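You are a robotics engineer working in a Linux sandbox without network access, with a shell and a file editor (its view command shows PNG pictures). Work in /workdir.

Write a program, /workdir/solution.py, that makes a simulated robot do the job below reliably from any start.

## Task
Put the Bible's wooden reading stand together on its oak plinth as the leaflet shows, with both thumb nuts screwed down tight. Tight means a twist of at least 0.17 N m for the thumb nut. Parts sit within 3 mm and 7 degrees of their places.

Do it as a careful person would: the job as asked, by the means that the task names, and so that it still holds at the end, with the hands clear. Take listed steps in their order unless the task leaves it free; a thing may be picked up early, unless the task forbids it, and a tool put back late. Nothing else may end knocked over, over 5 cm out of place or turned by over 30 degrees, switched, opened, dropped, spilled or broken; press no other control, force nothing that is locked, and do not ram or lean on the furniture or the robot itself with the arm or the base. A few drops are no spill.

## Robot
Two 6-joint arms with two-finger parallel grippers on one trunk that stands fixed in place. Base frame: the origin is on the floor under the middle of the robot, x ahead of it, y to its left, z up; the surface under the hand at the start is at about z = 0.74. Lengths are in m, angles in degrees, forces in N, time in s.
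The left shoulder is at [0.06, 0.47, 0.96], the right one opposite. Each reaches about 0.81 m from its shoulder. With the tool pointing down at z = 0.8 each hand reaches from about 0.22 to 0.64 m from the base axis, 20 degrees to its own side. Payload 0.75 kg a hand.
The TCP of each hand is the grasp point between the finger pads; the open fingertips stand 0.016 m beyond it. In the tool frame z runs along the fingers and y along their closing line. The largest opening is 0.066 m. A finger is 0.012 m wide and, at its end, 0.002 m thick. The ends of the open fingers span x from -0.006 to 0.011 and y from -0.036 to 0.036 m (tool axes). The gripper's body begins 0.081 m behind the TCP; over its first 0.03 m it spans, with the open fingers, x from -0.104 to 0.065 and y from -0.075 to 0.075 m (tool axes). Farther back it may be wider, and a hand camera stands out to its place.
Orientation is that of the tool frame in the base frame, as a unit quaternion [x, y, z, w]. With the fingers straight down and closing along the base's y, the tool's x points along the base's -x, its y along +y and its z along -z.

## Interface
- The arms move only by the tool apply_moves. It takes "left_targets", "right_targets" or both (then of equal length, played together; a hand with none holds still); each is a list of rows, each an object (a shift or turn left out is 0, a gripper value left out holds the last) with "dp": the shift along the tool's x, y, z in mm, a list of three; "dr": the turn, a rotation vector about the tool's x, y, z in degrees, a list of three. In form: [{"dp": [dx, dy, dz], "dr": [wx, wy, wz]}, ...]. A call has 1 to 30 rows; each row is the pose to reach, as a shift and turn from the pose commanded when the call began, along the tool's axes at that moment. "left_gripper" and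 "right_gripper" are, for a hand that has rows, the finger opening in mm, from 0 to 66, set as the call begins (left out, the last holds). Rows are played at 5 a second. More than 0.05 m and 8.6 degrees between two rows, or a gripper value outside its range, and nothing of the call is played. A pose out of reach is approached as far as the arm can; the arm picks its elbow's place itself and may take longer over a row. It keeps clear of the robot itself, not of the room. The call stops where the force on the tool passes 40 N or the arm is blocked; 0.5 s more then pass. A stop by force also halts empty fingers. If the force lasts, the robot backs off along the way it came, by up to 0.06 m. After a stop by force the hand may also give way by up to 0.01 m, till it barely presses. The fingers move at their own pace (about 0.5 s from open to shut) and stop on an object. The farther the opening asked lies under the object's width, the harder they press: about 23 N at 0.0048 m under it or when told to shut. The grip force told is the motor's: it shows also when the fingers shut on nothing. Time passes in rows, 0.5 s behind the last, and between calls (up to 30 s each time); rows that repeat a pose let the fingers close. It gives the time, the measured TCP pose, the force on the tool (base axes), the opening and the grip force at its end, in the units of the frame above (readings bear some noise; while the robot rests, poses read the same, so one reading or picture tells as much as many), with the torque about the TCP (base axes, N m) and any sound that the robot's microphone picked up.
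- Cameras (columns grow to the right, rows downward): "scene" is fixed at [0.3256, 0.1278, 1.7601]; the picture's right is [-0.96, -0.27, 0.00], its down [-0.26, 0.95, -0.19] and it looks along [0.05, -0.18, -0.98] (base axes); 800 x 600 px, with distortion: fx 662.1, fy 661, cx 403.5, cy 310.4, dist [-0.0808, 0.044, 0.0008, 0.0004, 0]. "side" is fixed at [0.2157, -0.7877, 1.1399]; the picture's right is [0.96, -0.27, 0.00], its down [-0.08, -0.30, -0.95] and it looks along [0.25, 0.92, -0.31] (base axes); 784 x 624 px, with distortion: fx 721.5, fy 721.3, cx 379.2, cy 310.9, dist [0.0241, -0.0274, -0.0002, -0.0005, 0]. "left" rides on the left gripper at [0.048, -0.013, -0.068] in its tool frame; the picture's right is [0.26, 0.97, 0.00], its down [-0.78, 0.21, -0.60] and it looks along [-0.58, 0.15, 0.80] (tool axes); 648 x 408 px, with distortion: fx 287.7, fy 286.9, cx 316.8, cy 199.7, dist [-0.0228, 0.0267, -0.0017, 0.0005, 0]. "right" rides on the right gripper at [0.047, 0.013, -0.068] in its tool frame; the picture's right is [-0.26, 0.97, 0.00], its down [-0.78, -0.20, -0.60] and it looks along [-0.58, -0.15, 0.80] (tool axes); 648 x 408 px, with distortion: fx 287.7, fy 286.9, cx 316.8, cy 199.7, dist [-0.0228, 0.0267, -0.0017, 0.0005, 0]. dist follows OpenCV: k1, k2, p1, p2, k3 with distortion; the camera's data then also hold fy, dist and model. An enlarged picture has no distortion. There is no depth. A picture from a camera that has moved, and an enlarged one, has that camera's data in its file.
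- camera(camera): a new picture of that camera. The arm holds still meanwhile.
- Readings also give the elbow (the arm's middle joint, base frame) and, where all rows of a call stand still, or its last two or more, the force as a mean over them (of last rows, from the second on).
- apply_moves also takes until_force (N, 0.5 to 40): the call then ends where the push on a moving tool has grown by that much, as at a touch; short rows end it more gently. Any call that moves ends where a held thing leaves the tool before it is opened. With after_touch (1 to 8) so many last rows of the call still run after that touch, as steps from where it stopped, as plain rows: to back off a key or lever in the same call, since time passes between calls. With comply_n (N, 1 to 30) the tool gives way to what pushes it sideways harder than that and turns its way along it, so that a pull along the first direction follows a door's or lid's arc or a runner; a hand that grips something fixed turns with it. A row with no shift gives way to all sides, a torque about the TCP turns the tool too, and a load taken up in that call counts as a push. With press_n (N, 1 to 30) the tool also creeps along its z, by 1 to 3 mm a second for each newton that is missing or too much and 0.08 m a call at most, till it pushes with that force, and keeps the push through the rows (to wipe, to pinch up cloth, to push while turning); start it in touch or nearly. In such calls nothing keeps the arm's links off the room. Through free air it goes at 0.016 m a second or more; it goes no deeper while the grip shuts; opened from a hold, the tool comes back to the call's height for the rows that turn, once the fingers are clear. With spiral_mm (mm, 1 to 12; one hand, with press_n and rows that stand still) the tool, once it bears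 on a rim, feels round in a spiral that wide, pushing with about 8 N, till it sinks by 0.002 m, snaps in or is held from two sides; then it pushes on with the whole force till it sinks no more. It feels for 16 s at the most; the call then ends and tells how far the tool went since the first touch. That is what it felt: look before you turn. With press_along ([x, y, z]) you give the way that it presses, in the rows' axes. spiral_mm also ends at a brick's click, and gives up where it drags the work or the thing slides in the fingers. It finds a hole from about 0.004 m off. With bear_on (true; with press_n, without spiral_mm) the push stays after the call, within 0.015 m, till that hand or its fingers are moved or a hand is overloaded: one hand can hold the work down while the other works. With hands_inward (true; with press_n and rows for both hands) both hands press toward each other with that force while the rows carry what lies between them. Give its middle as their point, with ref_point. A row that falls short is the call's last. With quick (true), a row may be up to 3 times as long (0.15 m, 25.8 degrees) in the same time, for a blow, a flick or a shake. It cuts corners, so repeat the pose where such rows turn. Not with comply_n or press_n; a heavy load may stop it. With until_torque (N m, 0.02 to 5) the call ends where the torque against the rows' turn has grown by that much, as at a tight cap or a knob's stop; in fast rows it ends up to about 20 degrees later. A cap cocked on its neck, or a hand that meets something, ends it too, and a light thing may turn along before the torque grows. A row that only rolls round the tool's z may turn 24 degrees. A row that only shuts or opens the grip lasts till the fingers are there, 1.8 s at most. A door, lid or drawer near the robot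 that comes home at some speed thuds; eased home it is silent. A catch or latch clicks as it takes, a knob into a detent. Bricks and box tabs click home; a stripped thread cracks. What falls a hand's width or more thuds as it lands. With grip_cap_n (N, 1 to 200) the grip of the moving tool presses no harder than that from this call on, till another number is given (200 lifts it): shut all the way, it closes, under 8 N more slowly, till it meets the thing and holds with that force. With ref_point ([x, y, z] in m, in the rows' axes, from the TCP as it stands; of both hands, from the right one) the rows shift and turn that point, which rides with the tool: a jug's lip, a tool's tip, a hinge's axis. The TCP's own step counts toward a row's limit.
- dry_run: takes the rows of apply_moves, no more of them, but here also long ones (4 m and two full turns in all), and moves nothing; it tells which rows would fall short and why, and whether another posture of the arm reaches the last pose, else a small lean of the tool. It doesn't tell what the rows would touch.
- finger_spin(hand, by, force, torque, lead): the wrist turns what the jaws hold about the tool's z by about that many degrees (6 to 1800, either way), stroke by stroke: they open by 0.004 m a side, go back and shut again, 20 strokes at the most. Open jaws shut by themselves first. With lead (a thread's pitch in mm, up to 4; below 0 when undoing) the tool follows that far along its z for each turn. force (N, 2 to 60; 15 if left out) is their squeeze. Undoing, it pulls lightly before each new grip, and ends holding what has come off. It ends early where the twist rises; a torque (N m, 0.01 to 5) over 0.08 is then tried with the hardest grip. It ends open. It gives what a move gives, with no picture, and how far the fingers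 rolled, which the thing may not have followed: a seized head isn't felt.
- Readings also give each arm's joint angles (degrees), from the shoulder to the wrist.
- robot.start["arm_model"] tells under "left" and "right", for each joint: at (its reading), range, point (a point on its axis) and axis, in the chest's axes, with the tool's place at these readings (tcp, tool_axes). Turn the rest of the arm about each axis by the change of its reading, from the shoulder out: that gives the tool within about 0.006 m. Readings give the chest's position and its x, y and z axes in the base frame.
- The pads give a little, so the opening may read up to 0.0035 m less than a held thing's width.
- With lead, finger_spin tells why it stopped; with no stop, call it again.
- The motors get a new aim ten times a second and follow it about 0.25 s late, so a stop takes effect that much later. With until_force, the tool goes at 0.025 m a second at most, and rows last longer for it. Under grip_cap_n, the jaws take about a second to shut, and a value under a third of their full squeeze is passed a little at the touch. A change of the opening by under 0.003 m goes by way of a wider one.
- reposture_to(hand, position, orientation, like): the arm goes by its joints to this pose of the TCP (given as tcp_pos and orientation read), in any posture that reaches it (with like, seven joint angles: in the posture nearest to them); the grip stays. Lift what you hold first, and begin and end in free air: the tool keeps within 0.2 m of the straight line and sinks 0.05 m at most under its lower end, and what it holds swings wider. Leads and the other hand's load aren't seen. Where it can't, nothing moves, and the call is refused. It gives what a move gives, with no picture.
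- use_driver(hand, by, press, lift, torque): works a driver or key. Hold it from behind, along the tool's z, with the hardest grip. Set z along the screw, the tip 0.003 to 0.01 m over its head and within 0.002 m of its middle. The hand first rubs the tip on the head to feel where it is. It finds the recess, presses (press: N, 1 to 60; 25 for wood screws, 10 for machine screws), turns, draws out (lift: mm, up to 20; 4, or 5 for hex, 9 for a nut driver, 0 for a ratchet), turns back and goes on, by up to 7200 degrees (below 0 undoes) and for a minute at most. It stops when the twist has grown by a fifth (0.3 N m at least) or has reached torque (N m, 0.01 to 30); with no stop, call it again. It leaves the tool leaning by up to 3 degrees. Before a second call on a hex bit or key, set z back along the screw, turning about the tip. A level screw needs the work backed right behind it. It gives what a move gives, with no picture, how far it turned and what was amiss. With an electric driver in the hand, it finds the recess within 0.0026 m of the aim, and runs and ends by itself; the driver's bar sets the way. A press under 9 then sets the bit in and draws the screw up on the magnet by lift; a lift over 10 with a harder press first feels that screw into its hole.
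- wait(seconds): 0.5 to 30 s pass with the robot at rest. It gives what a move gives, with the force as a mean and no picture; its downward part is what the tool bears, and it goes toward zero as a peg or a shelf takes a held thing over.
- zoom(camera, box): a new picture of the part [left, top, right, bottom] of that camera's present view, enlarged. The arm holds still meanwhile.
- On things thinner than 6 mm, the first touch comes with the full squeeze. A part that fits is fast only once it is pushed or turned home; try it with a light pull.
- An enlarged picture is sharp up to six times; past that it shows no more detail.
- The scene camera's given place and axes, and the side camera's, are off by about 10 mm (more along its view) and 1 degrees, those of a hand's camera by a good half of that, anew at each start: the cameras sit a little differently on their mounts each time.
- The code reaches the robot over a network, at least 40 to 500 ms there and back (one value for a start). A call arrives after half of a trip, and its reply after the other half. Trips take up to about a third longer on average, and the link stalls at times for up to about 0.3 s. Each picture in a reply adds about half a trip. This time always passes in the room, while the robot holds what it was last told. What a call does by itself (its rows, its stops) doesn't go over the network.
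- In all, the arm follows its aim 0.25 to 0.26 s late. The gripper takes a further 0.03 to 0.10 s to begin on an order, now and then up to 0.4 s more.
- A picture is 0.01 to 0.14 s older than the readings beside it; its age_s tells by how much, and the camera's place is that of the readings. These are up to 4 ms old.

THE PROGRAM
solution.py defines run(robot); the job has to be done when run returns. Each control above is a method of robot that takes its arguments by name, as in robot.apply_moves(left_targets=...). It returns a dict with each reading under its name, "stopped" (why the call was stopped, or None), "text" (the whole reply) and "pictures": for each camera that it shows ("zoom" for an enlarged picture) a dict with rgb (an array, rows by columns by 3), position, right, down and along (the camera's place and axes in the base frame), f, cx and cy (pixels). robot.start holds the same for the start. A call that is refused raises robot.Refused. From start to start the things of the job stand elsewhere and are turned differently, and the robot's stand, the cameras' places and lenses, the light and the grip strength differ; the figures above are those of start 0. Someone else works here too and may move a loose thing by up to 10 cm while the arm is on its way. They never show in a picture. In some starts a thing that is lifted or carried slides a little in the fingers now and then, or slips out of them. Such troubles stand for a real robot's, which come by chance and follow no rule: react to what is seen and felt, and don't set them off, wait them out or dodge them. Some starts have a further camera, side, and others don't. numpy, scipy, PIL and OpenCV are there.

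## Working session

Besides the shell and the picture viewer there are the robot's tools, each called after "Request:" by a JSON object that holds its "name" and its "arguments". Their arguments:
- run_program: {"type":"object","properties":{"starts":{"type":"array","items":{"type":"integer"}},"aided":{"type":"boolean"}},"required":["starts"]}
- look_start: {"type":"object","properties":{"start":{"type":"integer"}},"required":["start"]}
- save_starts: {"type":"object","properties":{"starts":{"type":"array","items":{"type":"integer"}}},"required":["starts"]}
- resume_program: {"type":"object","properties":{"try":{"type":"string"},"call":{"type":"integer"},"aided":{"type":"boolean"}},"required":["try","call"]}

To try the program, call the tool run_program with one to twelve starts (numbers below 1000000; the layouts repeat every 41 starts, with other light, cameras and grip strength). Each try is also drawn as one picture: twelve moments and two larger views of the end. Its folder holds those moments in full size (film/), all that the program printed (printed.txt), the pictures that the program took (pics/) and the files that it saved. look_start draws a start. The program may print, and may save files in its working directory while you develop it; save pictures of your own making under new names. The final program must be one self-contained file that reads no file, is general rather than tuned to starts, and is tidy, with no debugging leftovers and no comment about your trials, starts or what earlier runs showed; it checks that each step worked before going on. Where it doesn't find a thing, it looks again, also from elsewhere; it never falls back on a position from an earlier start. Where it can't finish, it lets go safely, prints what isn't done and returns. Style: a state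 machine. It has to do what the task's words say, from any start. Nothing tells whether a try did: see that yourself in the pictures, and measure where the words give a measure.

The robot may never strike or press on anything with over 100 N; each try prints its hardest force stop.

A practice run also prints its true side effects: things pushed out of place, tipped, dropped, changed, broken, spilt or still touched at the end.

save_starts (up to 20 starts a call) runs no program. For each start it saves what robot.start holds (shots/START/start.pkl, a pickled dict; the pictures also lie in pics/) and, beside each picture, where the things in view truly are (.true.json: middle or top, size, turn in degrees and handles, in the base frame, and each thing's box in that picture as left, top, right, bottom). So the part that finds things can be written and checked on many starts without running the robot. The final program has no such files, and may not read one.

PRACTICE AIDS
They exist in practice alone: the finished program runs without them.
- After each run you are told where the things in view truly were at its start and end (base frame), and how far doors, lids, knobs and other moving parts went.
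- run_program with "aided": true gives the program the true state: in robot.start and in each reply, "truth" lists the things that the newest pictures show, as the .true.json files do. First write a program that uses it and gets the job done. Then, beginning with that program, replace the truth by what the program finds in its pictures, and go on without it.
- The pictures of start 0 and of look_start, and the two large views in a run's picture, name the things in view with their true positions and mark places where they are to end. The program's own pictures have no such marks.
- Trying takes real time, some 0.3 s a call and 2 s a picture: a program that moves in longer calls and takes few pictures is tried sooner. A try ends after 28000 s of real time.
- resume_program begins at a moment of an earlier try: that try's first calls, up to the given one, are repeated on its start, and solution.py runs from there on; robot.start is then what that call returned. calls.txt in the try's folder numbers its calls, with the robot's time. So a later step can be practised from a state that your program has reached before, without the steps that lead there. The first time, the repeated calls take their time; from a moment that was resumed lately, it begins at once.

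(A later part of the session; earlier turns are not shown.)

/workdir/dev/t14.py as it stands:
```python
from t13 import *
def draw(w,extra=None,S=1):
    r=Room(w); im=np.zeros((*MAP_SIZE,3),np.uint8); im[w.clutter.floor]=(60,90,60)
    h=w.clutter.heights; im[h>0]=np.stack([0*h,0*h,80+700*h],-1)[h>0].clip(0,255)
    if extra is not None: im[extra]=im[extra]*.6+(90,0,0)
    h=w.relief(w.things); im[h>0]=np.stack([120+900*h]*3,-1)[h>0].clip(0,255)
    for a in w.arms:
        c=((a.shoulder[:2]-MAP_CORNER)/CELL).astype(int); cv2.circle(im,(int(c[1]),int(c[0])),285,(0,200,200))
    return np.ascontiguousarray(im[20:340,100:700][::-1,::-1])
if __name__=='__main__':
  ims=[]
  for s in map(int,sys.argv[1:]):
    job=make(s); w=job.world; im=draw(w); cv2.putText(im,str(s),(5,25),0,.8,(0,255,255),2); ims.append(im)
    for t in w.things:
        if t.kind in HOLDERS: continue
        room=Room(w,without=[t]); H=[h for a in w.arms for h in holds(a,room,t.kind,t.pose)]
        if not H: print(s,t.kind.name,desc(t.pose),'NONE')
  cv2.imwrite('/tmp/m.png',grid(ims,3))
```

```bash
cd /workdir/dev; cat t18.py t13.py t12.py; cat aid.py | head -150
```

```text
"""offline planner from the checkpoint after a real survey"""
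from t14 import *
from aid import loads
def walk(job,st=None,verbose=False):
    w=job.world; st=st or job.make_way; o=''; T0=time.time()
    for t in w.things: t.__dict__.setdefault('sized_up',False)
    job.__dict__.setdefault('unblockings',0)
    job.look_round=lambda p: out.append('LOOKROUND')
    out=[]
    try:
      for it in range(200):
        n=st.__name__; p=job.part; t0=time.time()
        if n=='slide': job.plinth.put(job.way[1][-1]); o+='\n   SLIDE%s'%(job.plinth.pose[:2,3].round(2)); st=job.make_way
        elif n=='approach': h=job.plan.hold; p.carrier,p.local=h.arm,inverse(h.grasp.pose); h.arm.grasp=h.grasp; h.arm.joints=h.arm.joints_for(frame(DOWN,(.35,.3*h.arm.side,1))); o+='\n   %s %s'%(AB[p.kind],hd(h)); st=job.route
        elif n=='hand_over': h=job.plan.taker; p.carrier,p.local=h.arm,inverse(h.grasp.pose); h.arm.grasp=h.grasp; o+=' >%s %.1f'%(hd(h),job.plan.cost); st=job.route
        elif n=='lay_down': p.carrier,p.local=None,job.spot; o+=' lay%s'%job.spot[:2,3].round(2); st=job.make_way
        elif n=='insert': p.carrier,p.local=job.plinth,STEPS[job.step][1]; job.seated[job.step]=p; o+=' in %.1f'%job.plan.cost; job.progress(); st=job.choose
        elif n in('screw','check'): job.seated[job.step]=p; st=job.choose
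        elif n=='inspect': break
        else:
            if n=='unblock': o+='\n   UNBLOCK:%s'%AB[p.kind]
            st=st()
            if out: o+='\n   '+out.pop()
        if time.time()-t0>5: o+=' (%s %.0fs)'%(n,time.time()-t0)
    except Trouble as e: o+='\n TROUBLE %s %s'%(e,job.part and job.part.pose[:3,3].round(3))
    return '%.0fs '%(time.time()-T0)+(o if verbose else ' '.join(x.strip() if x.split()[0][:2].isupper() else x.split()[0]+':'+''.join(c[0] for c in x.replace('>',' ').split() if c[:2] in('l[','r['))+('_' if 'lay' in x else '') for x in o.split('\n') if x.strip()))
if __name__=='__main__':
  V='-v' in sys.argv
  for run in [a for a in sys.argv[1:] if a!='-v']:
    run,_,n=run.partition(':')
    for d in sorted(glob.glob('/workdir/runs/%s*'%run)):
        f=sorted(glob.glob(d+'/c*.ck')); f=[x for x in f if int(x.split('/')[-1][1:5])<=int(n)][-1] if n else [x for x in f if 'make_way' in x][0]
        class R: Refused=KeyError; truth=None
        job,_,state=loads(R(),open(f,'rb').read()); w=job.world
        print(d.split('/')[-1],[k.name for k in NEEDED if w.missing(k)] or '',walk(job,verbose=V),flush=True)
from aid import *
from lay import things
import time
KD={'oak plinth':plinth_kind,**{k.name:k for k in(ledge_kind,nut_kind,side_kind,rail_kind,peg_kind,block_kind,cradle_kind)}}
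class Rb:
    Refused=KeyError
    def __init__(s,st): s.start=st
    def camera(s,camera): return {'pictures':s.start['pictures']}
def make(s):
    st=pickle.load(open(f'/workdir/shots/{s}/start.pkl','rb')); job=Job(Rb(st)); w=job.world
    for t in things(s):
        if t['name'] in KD: w.add(KD[t['name']],tpose(t,t['name']!='round rail'))
    if not w.all(block_kind):
        sd=max(w.all(side_kind),key=lambda t:-t.pose[1,3]); w.add(block_kind,sd.pose@shift(-.065,0,-.006))
    for t in w.things:
        if t.kind in(side_kind,peg_kind): t.attach(w.all(block_kind)[0],IN_SEAT)
        if t.kind is rail_kind and t.pose[2,3]>.755 and w.all(cradle_kind): t.attach(w.all(cradle_kind)[0],IN_SEAT)
    v=w.scene_view(); sl=Slack(v.pose[:3,3],10,1); v.slacks=[sl]; fit([(v,[Body(t.shape,t.pose) for t in w.things]+w.hiding())],30)
    w.clutter.carve(v,w.things,[])
    X,Y=CELL_PLACES[...,0],CELL_PLACES[...,1]; edge=X[w.clutter.floor].min()
    m=(X>edge+.01)&(((X<.53)&(Y<.29))|((X<.66)&(Y>-.3)&(Y<.29)))
    w.clutter.floor|=m; w.clutter.heights[m]=0; w.clutter.heights[(Y>.29)&(X<.68)]=np.minimum(w.clutter.heights[(Y>.29)&(X<.68)],.09)*((Y>.34)[(Y>.29)&(X<.68)])
    return job
def hd(h):
    return '%s[%s t%d c%.1f]'%(h.arm.name[0],' '.join('%d'%x for x in carry(h.grasp.pose,(.0035,0,.008))/MM),np.degrees(np.arccos(-h.grasp.pose[2,2])),h.cost)
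if __name__=='__main__':
  for s in map(int,sys.argv[1:]):
    job=make(s); w=job.world; st=job.make_way; o=''; T0=time.time()
    if any(w.missing(k) for k in NEEDED): print(s,'missing',[k.name for k in NEEDED if w.missing(k)]); continue
    try:
      for it in range(150):
        n=st.__name__; p=job.part; t0=time.time()
        if n=='slide': job.plinth.put(job.way[1][-1]); o+=' SLIDE%s'%(job.plinth.pose[:2,3].round(2)); st=job.make_way
        elif n=='approach': h=job.plan.hold; p.carrier,p.local=h.arm,inverse(h.grasp.pose); h.arm.grasp=h.grasp; h.arm.joints=h.arm.joints_for(frame(DOWN,(.35,.3*h.arm.side,1))); o+='\n   %s %s'%(p.kind.name.split()[-1 if p.kind is not ledge_kind else 0],hd(h)); st=job.route
        elif n=='hand_over': h=job.plan.taker; p.carrier,p.local=h.arm,inverse(h.grasp.pose); h.arm.grasp=h.grasp; o+=' >%s %.1f'%(hd(h),job.plan.cost); st=job.route
        elif n=='lay_down': p.carrier,p.local=None,job.spot; o+=' lay%s'%job.spot[:2,3].round(2); st=job.make_way
        elif n=='insert': p.carrier,p.local=job.plinth,STEPS[job.step][1]; job.seated[job.step]=p; o+=' in %.1f'%job.plan.cost; st=job.choose
        elif n=='inspect': break
        else: st=st()
        if time.time()-t0>3: o+=' (%s %.0fs)'%(n,time.time()-t0)
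    except Trouble as e: o+=' TROUBLE %s'%e
    print(s,'%.0fs'%(time.time()-T0),o if len(sys.argv)<5 else ' '.join(x if 'TROUBLE' in x or 'SLIDE' in x else x.split()[0]+':'+''.join(c[0] for c in x.replace('>',' ').split() if c[:2] in('l[','r['))+('_' if 'lay' in x else '') for x in o.split('\n') if x.strip()))
from lib import *
from lay import things
import time
class Rb:
    def __init__(s,st): s.start=st
    def camera(s,camera): return {'pictures':s.start['pictures']}
NM={'plinth':'oak plinth'}
ims=[]
for s in map(int,sys.argv[1:]):
    t0=time.time(); st=pickle.load(open(f'/workdir/shots/{s}/start.pkl','rb')); w=World(Rb(st)); w.close_view=lambda p,h:None
    v=w.scene_view(); Finder(w,v).take_stock(); T=things(s); o=''
    P=w.all(plinth_kind); off=P[0].pose[:2,3]-[t for t in T if t['name']=='oak plinth'][0]['centre'][:2] if P else 0
    for k in (plinth_kind,block_kind,cradle_kind,ledge_kind,nut_kind,side_kind,rail_kind,peg_kind):
        tt=[t for t in T if t['name']==NM.get(k.name,k.name)]
        for th in w.all(k):
            if not tt: continue
            t=min(tt,key=lambda t:length(th.pose[:2,3]-off-t['centre'][:2])); d=length(th.pose[:2,3]-off-t['centre'][:2])
            a=wrap(heading(th.pose[:3,0])-t['yaw']*DEG,2*np.pi if k in(plinth_kind,block_kind,side_kind) else np.pi)/DEG
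            if d>.016 or (abs(a)>4 and k not in(nut_kind,peg_kind)): o+=' WRONG %s %.0f %.0f'%(k.name,d/MM,a)
        if len(w.all(k))<NEEDED.get(k,1): o+=' -%d %s'%(NEEDED.get(k,1)-len(w.all(k)),k.name.split()[-1])
    print(s,'%.1fs'%(time.time()-t0),o)
    cols=np.array([(0,160,0),(0,140,255),(30,30,150),(0,255,255),(255,255,255),(0,0,0)],np.uint8)
    im=cv2.addWeighted(cols[v.materials],.35,overlay(v,[Body(t.shape,t.pose) for t in w.things],S=1),.65,0); cv2.imwrite('/tmp/d%d.png'%s,im)
from lib import *
import time,gzip,io,traceback
KINDS=[plinth_kind,ledge_kind,nut_kind,side_kind,rail_kind,peg_kind,block_kind,cradle_kind]
SHAPES=[k.shape for k in KINDS]+[PALM,LINK]
TN={plinth_kind:'oak plinth'}
AB={plinth_kind:'PL',ledge_kind:'le',nut_kind:'nu',side_kind:'si',rail_kind:'ra',peg_kind:'pe',block_kind:'BL',cradle_kind:'CR'}
SHOTS=[]; LOG=[None]; PICS=[True]
def log(*a):
    if LOG[0] is None: LOG[0]=open('log.txt','a')
    print(*a,file=LOG[0],flush=True)
class Counted:
    def __init__(s,robot,n=0): s.r=robot; s.n=n; s.start=robot.start; s.Refused=robot.Refused; s.truth=robot.start.get('truth'); s.t=robot.start.get('time_s',0)
    def __getattr__(s,k):
        f=getattr(s.r,k)
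        def g(**a):
            s.n+=1
            try: r=f(**a)
            except s.Refused as e: log('   #%d REFUSED'%s.n,k,e); raise
            if r.get('truth'): s.truth=r['truth']
            if k in('camera','zoom'): SHOTS.append(r['pictures'])
            s.t=r.get('time_s',s.t)
            if k not in('camera','zoom'):
                h=[x for x in('left','right') if x+'_targets' in a or a.get('hand')==x]
                extra=[l for l in r['text'].split('\n') if not l.startswith(('left_','right_','chest','time_s','truth')) and l.strip() and 'allow a turn' not in l and 'stops so far' not in l]
                o=' '.join('%s %s F%s o%.1f'%(x[0],(np.array(r[x+'_tcp_pos'])/MM).round(1),np.round(r[x+'_wrist_force']).astype(int),r[x+'_opening']/MM)+(' tz%.2f'%r[x+'_wrist_torque'][2]) for x in h)
                log('   #%d %.0fs'%(s.n,s.t),'n%d'%len(a.get(h[0]+'_targets',[])) if h else '',o,*['%s=%s'%(q,np.round(v,2)) for q,v in a.items() if not q.endswith('targets') and q!='hand'],' | '.join(extra).replace('; the commanded pose is now the measured one','')[:260])
            return r
        return g
def mid(kind):
    p=np.vstack([s[-1] for s in kind.shape.solids]); return (p.min(0)+p.max(0))/2
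def true_of(w,t):
    c=carry(t.pose,mid(t.kind)); T=[x for x in (w.robot.truth or []) if x['name']==TN.get(t.kind,t.kind.name)]
    if T:
        x=min(T,key=lambda x:length(c-x['centre'])); return x,(c-x['centre'])/MM
    return None,None
def tell(w,t):
    o='%s%d:%.2f/%.1f'%(AB[t.kind],t.seen,t.support,t.colour); x,d=true_of(w,t)
    if x: o+='(%.0f %.0f %.0f)'%tuple(d)
    return o
_look=World.look
def look(w,arm,target=None,*a,**k):
    SHOTS.clear(); before=dumps(w,(w,arm,target,a,k),True) if PICS[0] else None
    t0=time.time(); r=_look(w,arm,target,*a,**k); n=w.robot.n
    if PICS[0]: pickle.dump((before,[{c:dict(p,rgb=cv2.imencode('.png',p['rgb'],[16,1])[1]) for c,p in x.items()} for x in SHOTS],w.robot.truth),open('K%04d.pk'%n,'wb'))
    if PICS[0]:
        for i,s in enumerate(w.sights): cv2.imwrite('L%04d%s.jpg'%(n,'' if i==0 else 'z'),overlay(*s,S=1.5 if i==0 else 1.2),[1,80])
    log('  L%d'%n,arm.name[0] if arm else 'S','ok' if r else 'NO','%.1fs'%(time.time()-t0),' '.join(tell(w,t) for t in w.things if t.seen>5 or t is target),*['HOLD '+desc(inverse(t.local)) for t in w.things if t.carrier is arm and arm])
    return r
World.look=look
_match=World.match
def match(w,arm,views,*a):
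    global fit
    _fit=fit.__globals__['fit']
    def spy(sights,*b): w.sights=sights; return _fit(sights,*b)
    fit.__globals__['fit']=spy
    try: return _match(w,arm,views,*a)
    finally: _fit.__globals__['fit']=_fit
World.match=match
def dumps(w,what,slim=False):
    class P(pickle.Pickler):
        def persistent_id(s,o):
            if o is w.robot: return 'robot'
            if isinstance(o,Shape): return 's%d'%SHAPES.index(o) if o in SHAPES else None
            if isinstance(o,Kind): return 'k%d'%KINDS.index(o)
            if isinstance(o,np.ndarray) and o.ndim>=2 and o.shape[:2] in((600,800),(408,648)): return 'none'
            if isinstance(o,dict) and 'pictures' in o and o['pictures']: return 'empty'
            if slim and isinstance(o,Clutter): return 'none'
    sights=w.__dict__.pop('sights',None); f=io.BytesIO(); P(f).dump(what); w.sights=sights
    return gzip.compress(f.getvalue(),1)
def loads(robot,data):
    class U(pickle.Unpickler):
        def persistent_load(s,k): return robot if k=='robot' else None if k in('none','empty') else (SHAPES if k[0]=='s' else KINDS)[int(k[1:])]
        def find_class(s,m,n): return KeyError if n=='Refused' else super().find_class(m,n)
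    return U(io.BytesIO(gzip.decompress(data))).load()
def save(job,name,state): open(name+'.ck','wb').write(dumps(job.world,(job,job.world.robot.n,state)))
def relook(run,n,go=True):
    before,shots,tr=pickle.load(open(sorted(glob.glob('/workdir/runs/%s*/K%04d.pk'%(run,n)))[0],'rb'))
    class R:
        Refused=KeyError; truth=tr
        def camera(s,**k): return {'pictures':{c:dict(p,rgb=cv2.imdecode(p['rgb'],1)) for c,p in shots.pop(0).items()}}
        zoom=camera
    r=R(); r.n=n; w,arm,target,a,k=loads(r,before); PICS[0]=False; LOG[0]=sys.stdout
    if arm and not hasattr(arm,'told_mount'): arm.told_mount=inverse(arm.read)@camera_pose(shots[0][arm.name])
    if go: w.look(arm,target,*a,**k)
    return w,arm,target
def restore(robot,f):
    robot=Counted(robot)
    job,robot.n,state=loads(robot,open(glob.glob('/workdir/runs/%s*/c%04d*.ck'%(f[0],f[1]))[0],'rb').read())
    st=robot.start; robot.start=dict(st,pictures=pickle.load(open('/workdir/shots/0/start.pkl','rb'))['pictures']); fresh=Job(robot); robot.start=st
    for a in fresh.world.arms: a.told_mount=nominal_mount(a.side)
    for a,b in((job,fresh),(job.world,fresh.world),(job.hands,fresh.hands),*zip(job.world.arms,fresh.world.arms)):
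        for k,v in b.__dict__.items(): a.__dict__.setdefault(k,v)
    for arm in job.world.arms:
        if arm.reply is None: arm.reply=robot.start
        if arm.name+'_tcp_pos' in robot.start and length(arm.read[:3,3]-robot.start[arm.name+'_tcp_pos'])>.006: print('ARM DIFFERS'); arm.take(robot.start); arm.forget_command()
    return job,state
def hd(h):
    return '%s[%s t%d c%.1f]'%(h.arm.name[0],' '.join('%d'%x for x in carry(h.grasp.pose,(.0035,0,.008))/MM),np.degrees(np.arccos(-h.grasp.pose[2,2])),h.cost)
class Halt(BaseException): pass
def instrument(job,until,most):
    count=[0]; T0=time.time()
    def wrap_state(name):
        f=getattr(Job,name)
        def g(self):
            w=self.world; n=w.robot.n
            if name not in('route','choose','check','report') and not glob.glob('c%04d*'%n): save(self,'c%04d_%s'%(n,name),name)
            o='== #%d %.0fs/%.0fs %s %s'%(n,w.robot.t,time.time()-T0,name,AB[self.part.kind] if self.part else '')
            if name=='approach': o+=' '+hd(self.plan.hold)
            if name=='hand_over': o+=' '+hd(self.plan.taker)+' at '+desc(self.plan.pose)
            log(o); count[0]+=1
            if until(self,name) or count[0]>most: print('HALT',o); raise Halt
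            try: return f(self)
            except (Trouble,w.robot.Refused) as e: log('!! #%d TROUBLE'%w.robot.n,e); print('#%d %s:'%(w.robot.n,name),end=' '); raise
        g.__name__=name; setattr(Job,name,g)
    for name in STATES:
        if hasattr(Job,name): wrap_state(name)
STATES='unblock withdraw approach wake survey make_way slide choose route pick hand_over lay_down insert screw check inspect recover give_up report reseat search'.split()
def main(robot,resume=None,skip=(),until=lambda job,name:False,most=400,state=None,pics=True):
    PICS[0]=pics
    if resume: job,st=restore(robot,resume)
    else: job,st=Job(Counted(robot)),'wake'
    for k in skip: job.seated[k]=Thing(STEPS[k][0],np.eye(4))
    instrument(job,until,most)
    try: job.run(getattr(job,state or st))
    except Halt: pass
    return job
def err(arm,T): d=difference(arm.pose,T); return '%s %s F%s o%.1f'%((d[:3]/MM).round(1),(d[3:]/DEG).round(1),arm.reply[arm.name+'_wrist_force'],arm.opening/MM)
_sink=Hands.sink
def sink(self,thing,goal,*b):
    a=(thing.pose-goal)[:3,3]/MM; r=_sink(self,thing,goal,*b); log('  SINK #%d'%self.world.robot.n,AB[thing.kind],r,a.round(1),((thing.pose-goal)[:3,3]/MM).round(1)); return r
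Hands.sink=sink
```

```bash
cd /workdir/dev; time ./py t18.py 037_start21:640 -v 2>&1 | tail -40
```

```text
037_start21  9s 
   pe l[-1 0 23 t48 c1.2] >r[4 0 54 t58 c5.8] 5.8 in 0.9
   pe l[-1 0 23 t58 c3.1] >r[1 0 53 t35 c4.7] 4.7 in 0.4
real	0m10.981s
user	0m7.542s
sys	0m0.135s
```

```bash
cd /workdir; cat src/c_parts.py src/g_find.py
```

```text
STUDS = [(-102, -58), (102, -58)]
SLOTS = [(-85, 20), (85, 20)]
NOTCHES = [(-29, 42.3), (5, 76.3), (39, 110.3)]
PEG_HOLES = [-42, 42]
ORIGIN = np.zeros(3)


def plinth_shape():
    shape = Shape(OAK)
    shape.box((-120, -80, 0), (120, 80, 19))
    for x, y in SLOTS:
        shape.slot(x, y, 19, 7.0, 40.8)
    for x, y in STUDS:
        shape.turned(np.array([x, y, 0]), EZ, [(19, 2.8), (42, 2.8), (44, 1.8)], BRASS, rings=(44,))
    return shape


def ledge_shape():
    shape = Shape(WALNUT)
    shape.box((-120, -19, 0), (120, 19, 14))
    for x, _ in STUDS:
        shape.ring(np.array([x, 0, 14]), EZ, 4.5, pit=True)
    for x in PEG_HOLES:
        shape.ring(np.array([x, 0, 14]), EZ, 5.0, pit=True)
    return shape


def nut_shape():
    shape = Shape(BRASS)
    shape.turned(ORIGIN, EZ, [(0, 7.5), (4, 7.5), (4, 12.2), (15, 12.2)], rings=(0, 4, 15))
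    for z in (0, 15):
        shape.ring(z * EZ, EZ, 3.0, pit=True)
    return shape


def side_shape():
    shape = Shape(OAK)

    def piece(outline):
        shape.solid([(x, y, z) for x in (-6, 6) for y, z in outline])

    tooth = [(-55, 12), (-55, 33.5)]
    outline = [(40, 12), (40, 0), (-40, 0), (-40, 12)] + tooth
    piece([(y, z) for y in (-40, 40) for z in (0, 13)])
    for y, z in NOTCHES:
        front, back = [(y - 8, z + 9), (y - 5.7, z + 7)], [(y + 5.7, z + 19.5), (y + 8, z + 25)]
        piece(tooth + front + [(y - 5.7, 12)])
        piece([(y - 7, 12), (y - 7, z), (55, z), (55, 12)])
        outline += front + [(y - 5.7, z), (y + 5.7, z)] + back
        tooth = [(y + 5.7, 12)] + back
    horn = [(52, 140), (55, 140), (55, 12)]
    piece(tooth + horn)
    shape.plate(outline + horn, 6)
    return shape


def rail_shape():
    shape = Shape(WALNUT)
    end = [(77, 7.85), (79, 5), (91.5, 5), (93.5, 7.85), (104, 7.85), (106, 6.5)]
    shape.turned(ORIGIN, EX, [(-s, r) for s, r in end[::-1]] + end, rings=(-106, -93.5, -77, 77, 93.5, 106))
    return shape


def peg_shape():
    shape = Shape(BRASS)
    profile = [(0, 3), (2, 3.9), (12, 3.9), (12, 6.5), (29, 6.5), (34, 4), (45, 4), (49.5, 6.5), (53, 6.5), (58, 3.1)]
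    shape.turned(ORIGIN, EZ, profile, rings=(0, 12, 29, 53, 58))
    return shape


def block_shape():
    shape = Shape(WHITE)
    shape.box((-95, -55, 0), (95, 55, 18))
    return shape


def cradle_shape():
    shape = Shape(WHITE)
    shape.box((-60, -72, 0), (60, 72, 4))
    for low, high in ((-60, -48), (48, 60)):
        shape.solid([(x, y, z) for x in (low, high) for y in (-72, 72) for z in (0, 12)])
        for start, end in ((-72, -57), (-39, -9), (9, 39), (57, 72)):
            shape.box((low, start, 4), (high, end, 21))
    return shape


def finger_shape(opening):
    """Both fingers in the tool frame, at an opening in m."""
    return fingers_apart(round(opening / MM * 2) / 2)


@functools.cache
def fingers_apart(millimetres):
    shape = Shape(BLACK)
    for sign in (1, -1):
        def at(x, y, z):
            return x, sign * (y + millimetres / 2), z
        tip = [at(x, y, 16) for x in (8.5, -1.3) for y in (0, 1.6)]
        root = [at(x, y, -24) for x in (16.5, -15.5) for y in (3.8, 19.1)]
        shape.solid(tip + root)
        shape.solid(root + [at(x, y, z) for x, z in ((20, -35), (-23, -47)) for y in (4, 23)])
        shape.solid([at(x, y, z) for x, z in ((20, -35), (27, -44), (31, -56), (28, -80), (-35, -80), (-23, -47))
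                     for y in (5, 25)])
        for a, b in ((tip[0], tip[2]), (tip[0], tip[1]), (tip[1], root[1]), (tip[2], root[2])):
            shape.line(a, b, spacing=1.5 if b in tip else 3)
    return shape


def palm_shape():
    """The gripper's body, camera, housing and wrist in the tool frame."""
    shape = Shape(BLACK)
    for xs, ys, zs in (((-30, 30), (-75, 75), (-110, -78)), ((30, 66), (-26, 26), (-104, -74)),
                       ((-116, -30), (-26, 26), (-142, -81)), ((-30, 30), (-30, 30), (-230, -110))):
        shape.solid([(x, y, z) for x in xs for y in ys for z in zs])
    return shape


def link_shape():
    shape = Shape(BLACK)
    shape.turned(ORIGIN, EZ, [(-45, 45), (345, 45)])
    return shape


def nominal_mount(side):
    """The hand camera's pose in the tool frame; side is 1 for the left hand, -1 for the right."""
    axes = np.array([(0.2559 * side, 0.9667, 0), (-0.7757, 0.2053 * side, -0.5967), (-0.5769, 0.1529 * side, 0.8025)])
    return rigid(frame(axes.T, (0.0475, -0.0127 * side, -0.0675)))


PLINTH, LEDGE, NUT, SIDE, RAIL, PEG = (
    plinth_shape(), ledge_shape(), nut_shape(), side_shape(), rail_shape(), peg_shape())
BLOCK, CRADLE, PALM, LINK = block_shape(), cradle_shape(), palm_shape(), link_shape()


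# ------------------------------------------------------------------ grasps

class Grasp:
    """A pose of the tool in a part's frame, given by where the fingertips' middle goes (mm)."""

    def __init__(self, tips, approach, closing, width, cost, room=9, off_axis=3.5):
        rotation = np.array([np.cross(closing, approach), closing, approach]).T
        self.pose = frame(rotation, (np.asarray(tips, float) - rotation @ (off_axis, 0, 16)) * MM)
        self.width, self.cost = width * MM, cost
        self.opening = min(width + 2 * room, 66) * MM

    def moved_to(self, pose):
        grasp = copy.copy(self)
        grasp.pose, grasp.cost = pose, 0.0
        return grasp

    def narrowed(self):
        grasp = copy.copy(self)
        grasp.opening = min(self.opening, self.width + 8 * MM)
        return grasp


def leaning(degrees, way):
    """The direction that leans from straight down towards a level one."""
    return np.sin(degrees * DEG) * way - np.cos(degrees * DEG) * EZ


def plinth_grasps():
    return [Grasp((end * 105.7, y, 10), leaning(tilt, EY), sign * EX, 28.7, abs(tilt) / 20 + abs(y) / 40, room=3.5)
            for end in (1, -1) for y in (-2, 20, 42) for tilt in range(-48, 49, 12) for sign in (1, -1)]


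def ledge_grasps(places=(0, -20, 20)):
    return [Grasp((x, 0, 5 + abs(tilt) / 18), leaning(tilt, EX), EY, 38, abs(tilt) / 15 + abs(x) / 15, off_axis=0)
            for x in places for tilt in range(-45, 46, 15)]


def nut_grasps():
    upright = [Grasp((0, 0, 4.5), -EZ, EY, 24, 0, off_axis=0)]
    slanted = [Grasp(9.5 * EZ + 4 * leaning(tilt, EX), leaning(tilt, EX), EY, 24, 1 + min(abs(tilt), 180 - abs(tilt)) / 20)
               for tilt in (-135, -155, 180, 155, 135, -90, 90, -45, -25, 25, 45)]
    return upright + slanted


def side_grasps():
    spots = [(-38, 30), (-15, 32), (-13, 52), (-10, 66), (15, 35), (15, 55), (22, 74), (22, 90), (42, 50), (42, 75), (44, 98)]
    grasps = []
    for sign in (1, -1):
        for y, z in spots:
            for tilt in range(-180, 180, 12):
                way = leaning(tilt, EY)
                cost = np.hypot(y - 10, (z - 60) / 2) / 25 + min(abs(tilt), 60) / 60
                grasps.append(Grasp((0, y, z) + 8 * way, way, sign * EX, 12, cost, room=10))
        for face in (1, -1):
            for tilt in range(-40, 41, 20):
                way = face * np.cos(tilt * DEG) * EX + np.sin(tilt * DEG) * EZ
                tips = (face * (3.5 - abs(tilt) / 14), 32.85, 88 + tilt / 10)
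                grasps.append(Grasp(tips, way, sign * EY, 44.3, 4 + abs(tilt) / 20, room=3))
    kept, lens = [], nominal_mount(1)[:3, 3] * (1, 0, 1)
    for grasp in grasps:
        points = carry(inverse(grasp.pose), SIDE.skin(6 * MM))
        view = np.linalg.norm(points - lens, axis=1).min()
        grasp.cost += max(0, 45 * MM - view) / (20 * MM)
        if PALM.distance(points) > 7 * MM and view > 25 * MM:
            kept.append(grasp)
    return kept


def rail_grasps(places=(0, -30, 30, -65, 65), depths=(9, 5.5)):
    return [Grasp((x, 0, abs(tilt) / 12 - depth), leaning(tilt, EX), EY, 16,
                  (9 - depth) / 7 + abs(tilt) / 20 + abs(x) / 20, room=8)
            for x in places for tilt in range(-45, 46, 15) for depth in depths]


def peg_grasps():
    """Grasps by the body and by the head. Leaning 30 degrees back, the camera sees the peg end on."""
    def grasp(height, depth, tilt, cost):
        way = leaning(tilt, EX)
        cost += abs(tilt) / 70 + 1.5 * max(0, 1 - abs(tilt + 30) / 30)
        return Grasp(height * EZ + depth * way, way, EY, 12.8, cost, room=8)

    tilts = (0, 20, 35, 48, 58, 75, 90, -20, -35, -48, -58, -75, -90)
    return ([grasp(height, depth, tilt, cost) for tilt in (*tilts, 53, -42, 110, 130, -110, -130)
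             for height, depth, cost in ((22.5, 6, 0), (21, 3.5, 1))]
            + [grasp(height, depth, tilt, cost) for tilt in tilts for height, depth, cost in ((51.5, 5, 2.5), (52, 3, 4))])


def lengthwise_peg_grasps():
    return [Grasp((3, 0, 29), EX, sign * EZ, 58, 4, room=4) for sign in (1, -1)]


def turns(axis, count):
    return [spin(axis, 2 * np.pi * k / count) for k in range(count)]


def lying(axis, degrees, height):
    return shift(z=height * MM) @ spin(axis, degrees * DEG)


class Joint:
    """How a part goes down into its seat; given in mm."""

    AROUND = [(1.8 * np.cos(angle), 1.8 * np.sin(angle)) for angle in np.array([0, 180, 60, 240, 120, 300]) * DEG]

    def __init__(self, entry, home=4.8, stride=3.5, lag=3, spirals=0, asides=AROUND):
        self.entry = entry * MM  # how far above its place it first meets its counterpart
        self.home = home * MM  # how near to its place it has to sink to count as being in
        self.stride = stride * MM  # the steps in which it is lowered
        self.lag = lag * MM  # how far it stays behind its aim when it has landed on a rim
        self.spirals = spirals  # in how many tries it may be felt in
        self.aims = np.array([(0, 0), (0, 0), *asides]) * MM  # where it is tried, from where its seat is seen


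class Kind:
    """A kind of thing: its grasps, the turns that leave it alike, and the ways it can rest."""

    def __init__(self, name, shape, grasps=(), alike=(np.eye(4),), rests=(np.eye(4),), joint=Joint(0),
                 seen_from_above=False, seats=(), spare_grasps=()):
        self.name, self.shape, self.grasps, self.alike, self.rests = name, shape, grasps, alike, rests
        self.cramped_grasps = [grasp.narrowed() for grasp in (*grasps, *spare_grasps)]
        self.joint = joint
        self.seats = seats  # the kinds that it holds ready, and where
        self.seen_from_above = seen_from_above  # whether it shows past the hand that holds it


plinth_kind = Kind("plinth", PLINTH, plinth_grasps(), seen_from_above=True)
ledge_kind = Kind("ledge bar", LEDGE, ledge_grasps(), turns(EZ, 2), seen_from_above=True,
                  joint=Joint(27, stride=2.5, asides=Joint.AROUND + [(3.6, 0), (-3.6, 0)]),
                  spare_grasps=ledge_grasps((-30, 30, -55, 55, -75, 75, -95, 95)))
nut_kind = Kind("thumb nut", NUT, nut_grasps(), turns(EZ, 12), joint=Joint(4.5, home=2.2, stride=7, lag=9),
                rests=[lying(EX, tilt, height) @ shift(z=-7.5 * MM)
                       for tilt, height in ((0, 7.5), (180, 7.5), (45, 10.8), (90, 12.2))])
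side_kind = Kind("notched side", SIDE, side_grasps(), joint=Joint(12, spirals=2), seen_from_above=True,
                 rests=[lying(EY, way, 6) @ shift(z=-0.06) for way in (90, -90)] + [np.eye(4)])
rail_kind = Kind("round rail", RAIL, rail_grasps(), [a @ b for a in turns(EX, 24) for b in turns(EZ, 2)],
                 rests=[lying(EX, 0, 8)], seen_from_above=True,
                 joint=Joint(20, home=3, stride=7, lag=3.5, asides=[(2.5, 0), (-2.5, 0), (4.5, 0), (-4.5, 0)]),
                 spare_grasps=rail_grasps((0, -30, 30, -65, 65), [3]) + rail_grasps((-99, 99), (5.5, 3)))
peg_kind = Kind("page peg", PEG, peg_grasps(), turns(EZ, 24), rests=[lying(EY, 90, 6.4) @ shift(z=-0.029)],
                joint=Joint(12, spirals=2), spare_grasps=lengthwise_peg_grasps())
block_kind = Kind("parts block", BLOCK, seats=[(side_kind, shift(x * MM, 0, 6 * MM)) for x in (65, 5)]
                  + [(peg_kind, shift(-60 * MM, y * MM, 6 * MM)) for y in (28, -28)])
cradle_kind = Kind("rail cradle", CRADLE, seats=[(rail_kind, shift(0, y * MM, 20 * MM)) for y in (-48, 0, 48)])

HOLDERS = (plinth_kind, block_kind, cradle_kind)
NEEDED = {plinth_kind: 1, ledge_kind: 1, nut_kind: 2, side_kind: 2, rail_kind: 3, peg_kind: 2}
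# The leaflet's steps: what goes where on the plinth.
STEPS = ([(ledge_kind, shift(0, STUDS[0][1] * MM, 19 * MM))]
         + [(nut_kind, shift(x * MM, y * MM, 33 * MM)) for x, y in STUDS]
         + [(side_kind, shift(x * MM, y * MM, 7 * MM)) for x, y in SLOTS]
         + [(rail_kind, shift(0, (SLOTS[0][1] + y) * MM, (z + 12.5) * MM)) for y, z in NOTCHES]
         + [(peg_kind, shift(x * MM, STUDS[0][1] * MM, 21 * MM)) for x in PEG_HOLES])
NUT_TRAVEL = 6.5 * MM
plinth_kind.seats = STEPS + [(kind, raised(seat, NUT_TRAVEL)) for kind, seat in STEPS if kind is nut_kind]


# ---------------------------------------------------------- finding things

WORK_MIDDLE, WORK_BOUNDS = np.array([0.46, -0.08]), ((0.18, 0.74), (-0.7, 0.42))


def sightings(view, known, shape, rest, load):
    """Poses at which the picture, laid flat on the table, shows the shape's outline in its colour."""
    skin = carry(rest, shape.skin())
    size = np.linalg.norm(skin[:, :2], axis=1).max()
    step = np.clip(size / 12, 1.2 * MM, 3 * MM)
    border, ring = int(size / step) + 5, int(round(6 * MM / step))
    xs, ys = np.meshgrid(*(np.arange(low - border * step, high + border * step, step) for low, high in WORK_BOUNDS),
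                         indexing="ij")
    ground = np.stack([xs, ys, np.full_like(xs, TABLE + 0.6 * skin[:, 2].max())], -1)
    alike = [body for body in known if body.shape.material in (shape.material, BLACK)]
    credit = np.select([view.covered(alike, 1) | (view.materials == BLACK), view.shows(shape.material),
                        np.isin(view.materials, [each.material for each in load]),
                        (view.materials != MAT) & bool(load), view.covered(known)], [0.3, 1.0, 0.55, 0.35, 0.15], 0.0)
    flat = view.read(credit, ground, 0.3).astype(np.float32)
    inner = (slice(border, -border),) * 2
    xs, ys, found = xs[inner], ys[inner], []
    round_about = 0.1 if np.ptp(skin[:, :2], axis=0).min() > 1.9 * size else 2 * np.pi if shape is SIDE else np.pi
    for sector in np.array_split(np.arange(0, round_about, 4 * DEG if size > 0.04 else 10 * DEG), 4 if load else 1):
        best, yaws = np.zeros_like(xs), np.zeros_like(xs)
        for yaw in sector:
            outline = np.zeros((2 * border + 1,) * 2, np.uint8)
            outline[tuple((carry(spin(EZ, yaw), skin)[:, :2] / step).round().astype(int).T + border)] = 1
            outline = cv2.morphologyEx(outline, cv2.MORPH_CLOSE, np.ones((3, 3), np.uint8))
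            around = grown(outline, ring) - outline
            score = cv2.filter2D(flat, -1, (outline / outline.sum() - around / around.sum()).astype(np.float32))[inner]
            yaws[score > best], best = yaw, np.maximum(score, best)
        for _ in range(6):
            k = np.unravel_index(best.argmax(), best.shape)
            found.append((float(best[k]), flat_pose(xs[k], ys[k], TABLE, yaws[k])))
            offsets = carry(inverse(found[-1][1]), np.stack([xs, ys, xs], -1))[..., :2]
            best[np.all(np.abs(offsets) < np.abs(skin[:, :2]).max(0) + 4 * MM, axis=-1)] = 0
    return sorted((each for each in found if each[0] > 0.33), key=lambda each: -each[0])[:10]


def come_to_rest(shape, flat, heights, eye):
    """The pose in which a shape that seems from eye to lie flat on the table lies on a relief."""
    skin, pose = shape.skin(5 * MM), flat
    middle = carry(flat, skin.mean(0))
    slopes = np.array(list(itertools.product(np.linspace(-0.7, 0.7, 71), repeat=2)))
    for _ in range(2):
        points = carry(flat, skin)
        needed = TABLE + heights[cells(carry(pose, skin))] - points[:, 2]
        lifts = (needed - slopes @ (points - middle)[:, :2].T).max(1)
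        best = np.argmin(lifts + 2 * MM * np.abs(slopes).sum(1))
        rise = max(0.0, lifts[best]) * (eye - middle) / (eye - middle)[2]
        pose = shift(*rise) @ spin(np.cross(np.r_[slopes[best], 0], EZ), 1, middle) @ flat
    return pose


def has_bore(view, pose):
    """Whether a nut at this pose shows a dark hole, which a cap or a lid does not; from the side none does."""
    facing = unit(carry(inverse(pose), view.pose[:3, 3]))[2]
    angles = np.arange(12) * np.pi / 6
    out = np.stack([np.cos(angles), np.sin(angles), 0 * angles], -1)
    light = tones(view.rgb)[..., 2]
    hole, face = (view.read(light, carry(pose, (15 * (facing > 0) * EZ + radius * out) * MM), 0) for radius in (1.8, 6))
    return abs(facing) < 0.3 or np.median(face) - np.percentile(hole, 20) > 0.2


def footing(kind, pose):
    """How unsure (mm, degrees) the pose of a part is that lies like this."""
    yaw = max(1.5, 6 * MM / np.ptp(kind.shape.skin(), axis=0).max() / DEG)
    level = any(rest[2, :3] @ pose[2, :3] > np.cos(1.5 * DEG) for rest in kind.rests)
    return ((3, 3, 0), (0, 0, yaw)) if level else ((3, 3, 1.5), (2, 2, yaw))


def nut_poses(flat):
    """The ways in which a nut may lie at a place."""
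    level, tipped = nut_kind.rests[:2], nut_kind.rests[2:]
    return [flat @ rest for rest in level] + [flat @ way @ rest for rest in tipped for way in turns(EZ, 8)]


class Finder:
    """Looks for things in a view, and adds those that its edges and colours bear out to the world."""

    def __init__(self, world, view, arm=None):
        self.world, self.view, self.arm = world, view, arm

    def known(self):
        return [Body(thing.shape, thing.pose, measured=False) for thing in self.world.things] + self.world.hiding(self.arm)

    def nearer(self, point, shape):
        half = 0.07 if np.ptp(shape.skin(), axis=0).max() < 0.1 else 0.16
        return self.view if self.arm else self.world.close_view(point, half) or self.view

    def rate(self, view, shape, pose, freedom, seats=()):
        """Fits a shape to the view, with what its seats seem to hold; gives a mark and the pose."""
        slack, others, view = Slack(pose[:3, 3], *np.array(freedom)), self.known(), copy.copy(view)
        if not (self.arm or self.world.scene_known):
            view.guess, view.slacks = view.pose, [Slack(ORIGIN, 12 * EZ, 0)]
        seated = [Body(each, pose @ seat, [slack]) for each, seat in seats]
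        bodies = [Body(shape, pose, [slack])] + [body for body in seated if view.colour_match(body, others) > 0.25]
        radius = 12 * MM * view.focal[0] / length(pose[:3, 3] - view.pose[:3, 3])
        fit([(view, bodies + others)], int(np.clip(radius, 10, 40)))
        support = sum(body.seen * body.support for body in bodies) / (sum(body.seen for body in bodies) + 4)
        colour = view.colour_match(bodies[0], bodies[1:] + others)
        filled = sum(body.support > 0.4 for body in bodies[1:])
        if colour < 0.4 or (shape is NUT and not has_bore(view, bodies[0].pose)):
            return 0.0, pose
        return support + (-0.12 if seats and not filled else 0.04 * filled), bodies[0].pose

    def find(self, kind, seats=()):
        """The poses at which the view shows things of a kind that are not known yet, the likeliest first."""
        options = [(score, flat, rest) for rest in (kind.rests[::3] if kind is nut_kind else kind.rests)
                   for score, flat in sightings(self.view, self.known(), kind.shape, rest, [each for each, _ in seats])]
        ways = {plinth_kind: turns(EZ, 2), block_kind: turns(EZ, 2), peg_kind: turns(EZ, 2),
                cradle_kind: turns(EZ, 4)[:2]}.get(kind, [np.eye(4)])
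        tried = [thing.pose for thing in self.world.decoys if thing.kind is kind]
        for _, flat, _ in sorted(options, key=lambda option: 0.5 * length(option[1][:2, 3] - WORK_MIDDLE) - option[0]):
            if any(length((flat - each)[:2, 3]) < 20 * MM for each in tried):
                continue
            tried.append(flat)
            view = self.nearer(flat[:3, 3], kind.shape)
            near = [each @ way @ rest for _, each, rest in options if apart(flat, each)[0] < 20 * MM for way in ways]
            guesses = [pose for each in (nut_poses(flat) if kind is nut_kind else near) for pose in self.lies(kind, each)]
            mark, pose = self.likeliest(view, kind, guesses, seats)
            if mark > 0.56:
                yield pose

    def likeliest(self, view, kind, guesses, seats=()):
        """The best mark and pose that come of these guesses; of two that are alike, the earlier."""
        best = 0.0, None
        for guess in guesses:
            rated = self.rate(view, kind.shape, guess, 2 * np.array(footing(kind, guess)), seats)
            best = rated if rated[0] > best[0] + 0.01 else best
        return best

    def lies(self, kind, flat):
        """The ways in which a part may lie: on the table, or on the things that it overlaps."""
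        poses = [flat]
        heights = cv2.erode(self.world.relief([thing for thing in self.world.things if not thing.held]), np.ones((2, 2)))
        for cap in (0.021, 0.033, 0.2) if kind not in HOLDERS else ():
            pose = come_to_rest(kind.shape, flat, np.where(heights > cap, 0.018, heights), self.view.pose[:3, 3])
            if all(apart(pose, other)[0] > 2 * MM for other in poses):
                poses.append(pose)
        return poses

    def fill(self, holder):
        """Adds the missing parts that stand in the seats of a holder."""
        world, view = self.world, self.nearer(holder.pose[:3, 3] + 0.03 * EZ, RAIL)
        for kind, seat in holder.kind.seats:
            taken = any(apart(thing.pose, holder.pose @ seat)[0] < 15 * MM for thing in world.all(kind))
            if world.missing(kind) and not taken:
                freedom, least = (ASKEW, 0.55) if holder.kind is plinth_kind else (((2.5, 2.5, 0), (0, 0, 1)), 0.4)
                mark, pose = self.rate(view, kind.shape, holder.pose @ seat, freedom)
                if mark > least:
                    world.add(kind, pose).attach(holder, IN_SEAT)

    def take_stock(self):
        """Finds all that is still missing, as far as this view shows it."""
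        world = self.world
        for kind in HOLDERS:
            if not world.all(kind):
                seats = [(each.shape, seat) for each, seat in kind.seats if kind is not plinth_kind]
                for pose in itertools.islice(self.find(kind, seats), 1):
                    floor = footprint(world.add(kind, pose).points(), CELL)
                    for thing in world.things:
                        if thing.carrier is None and thing.kind not in HOLDERS and floor[cells(thing.points())].any():
                            world.forget(thing)
        for holder in (holder for kind in HOLDERS[::-1] for holder in world.all(kind)):
            if any(world.missing(kind) for kind, _ in holder.kind.seats):
                self.fill(holder)
        for kind in NEEDED:
            if kind not in HOLDERS and (world.all(block_kind) or kind not in (side_kind, peg_kind)):
                for pose in itertools.islice(self.find(kind), world.missing(kind)):
                    world.add(kind, pose).freedom = footing(kind, pose)

    def follow(self, holder):
        """Finds a holder that has been moved, with all that it carries; tells whether it did."""
        world, things = self.world, self.world.things
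        seats = [(rider.shape, rider.local) for rider in world.riders(holder)]
        world.forget(holder)
        pose = next((pose for pose in self.find(holder.kind, seats) if apart(pose, holder.pose)[0] < 0.16), None)
        world.things = things
        if pose is not None:
            holder.put(pose)
        return pose is not None

    def prove(self, nut):
        """Tells whether a thing shows to be a nut from close by, and finds out how it lies."""
        things = self.world.things
        self.world.forget(nut)
        foot = carry(nut.pose, 7.5 * MM * EZ)[:2], nut.points()[:, 2].min()
        mark, pose = self.likeliest(self.view, nut_kind, [nut.pose] + nut_poses(shift(*foot[0], max(foot[1], TABLE))))
        self.world.things = things
        if mark > 0.45:
            nut.put(pose)
            nut.freedom = footing(nut_kind, pose)
        return mark > 0.45


# ------------------------------------------------------------- free space

CELL = 2 * MM
MAP_CORNER, MAP_SIZE = np.array([0.08, -0.9]), np.array([440, 840])
CELL_PLACES = np.stack(np.meshgrid(*(corner + CELL * np.arange(count) for corner, count in zip(MAP_CORNER, MAP_SIZE)),
                                   indexing="ij"), -1)


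def cells(points):
    return tuple(np.clip(np.round((points[..., :2] - MAP_CORNER) / CELL).astype(int), 0, MAP_SIZE - 1).T)


def footprint(points, margin):
    mask = np.zeros(MAP_SIZE, np.uint8)
    mask[cells(points)] = 1
    return grown(mask, int(margin / CELL)) > 0


def distances(area):
    return CELL * cv2.distanceTransform((~area).astype(np.uint8), cv2.DIST_L2, 3)


class Clutter:
    """Everything on the table that is not part of the job, as what is left where no view shows the mat."""

    LEVELS = np.arange(0.002, 0.25, 0.01)

    def __init__(self):
        self.filled = np.ones((len(self.LEVELS), *(MAP_SIZE // 2)), bool)
        self.floor, self.heights = np.zeros(MAP_SIZE, bool), np.zeros(MAP_SIZE, np.float32)

    def carve(self, view, things, hiding):
        eye = view.pose[:3, 3]
        known = view.covered([Body(thing.shape, thing.pose) for thing in things], 3)
        free = ((view.materials == MAT) | known) & ~view.covered(hiding, 2)
        free = cv2.erode(cv2.medianBlur(free.astype(np.uint8), 5), np.ones((2, 2), np.uint8)) > 0
        places = CELL_PLACES[::2, ::2]
        for filled, level in zip(self.filled, self.LEVELS):
            points = np.c_[places[filled], np.full(filled.sum(), TABLE + level)]
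            steep = eye[2] - points[:, 2] > 0.45 * np.linalg.norm(points[:, :2] - eye[:2], axis=1)
            filled[filled] = ~(view.read(free, points, False) & steep)
        blocked = cv2.morphologyEx(self.filled[0].astype(np.uint8), cv2.MORPH_OPEN, np.ones((3, 3), np.uint8))
        self.floor = np.kron(blocked == 0, np.ones((2, 2), bool))
        blocked[:int(np.median(np.argmin(blocked, axis=0)[blocked.min(0) == 0])) + 4] = 0
        inner = 2 * CELL * cv2.distanceTransform(blocked, cv2.DIST_L2, 3)
        carved = 0.01 * (1 + np.cumprod(self.filled, axis=0).sum(0))
        heights = blocked * np.minimum(carved, np.minimum(0.1 + inner, 10 * grown(inner, 6)))
        self.heights = np.kron(heights, np.ones((2, 2))).astype(np.float32)
```

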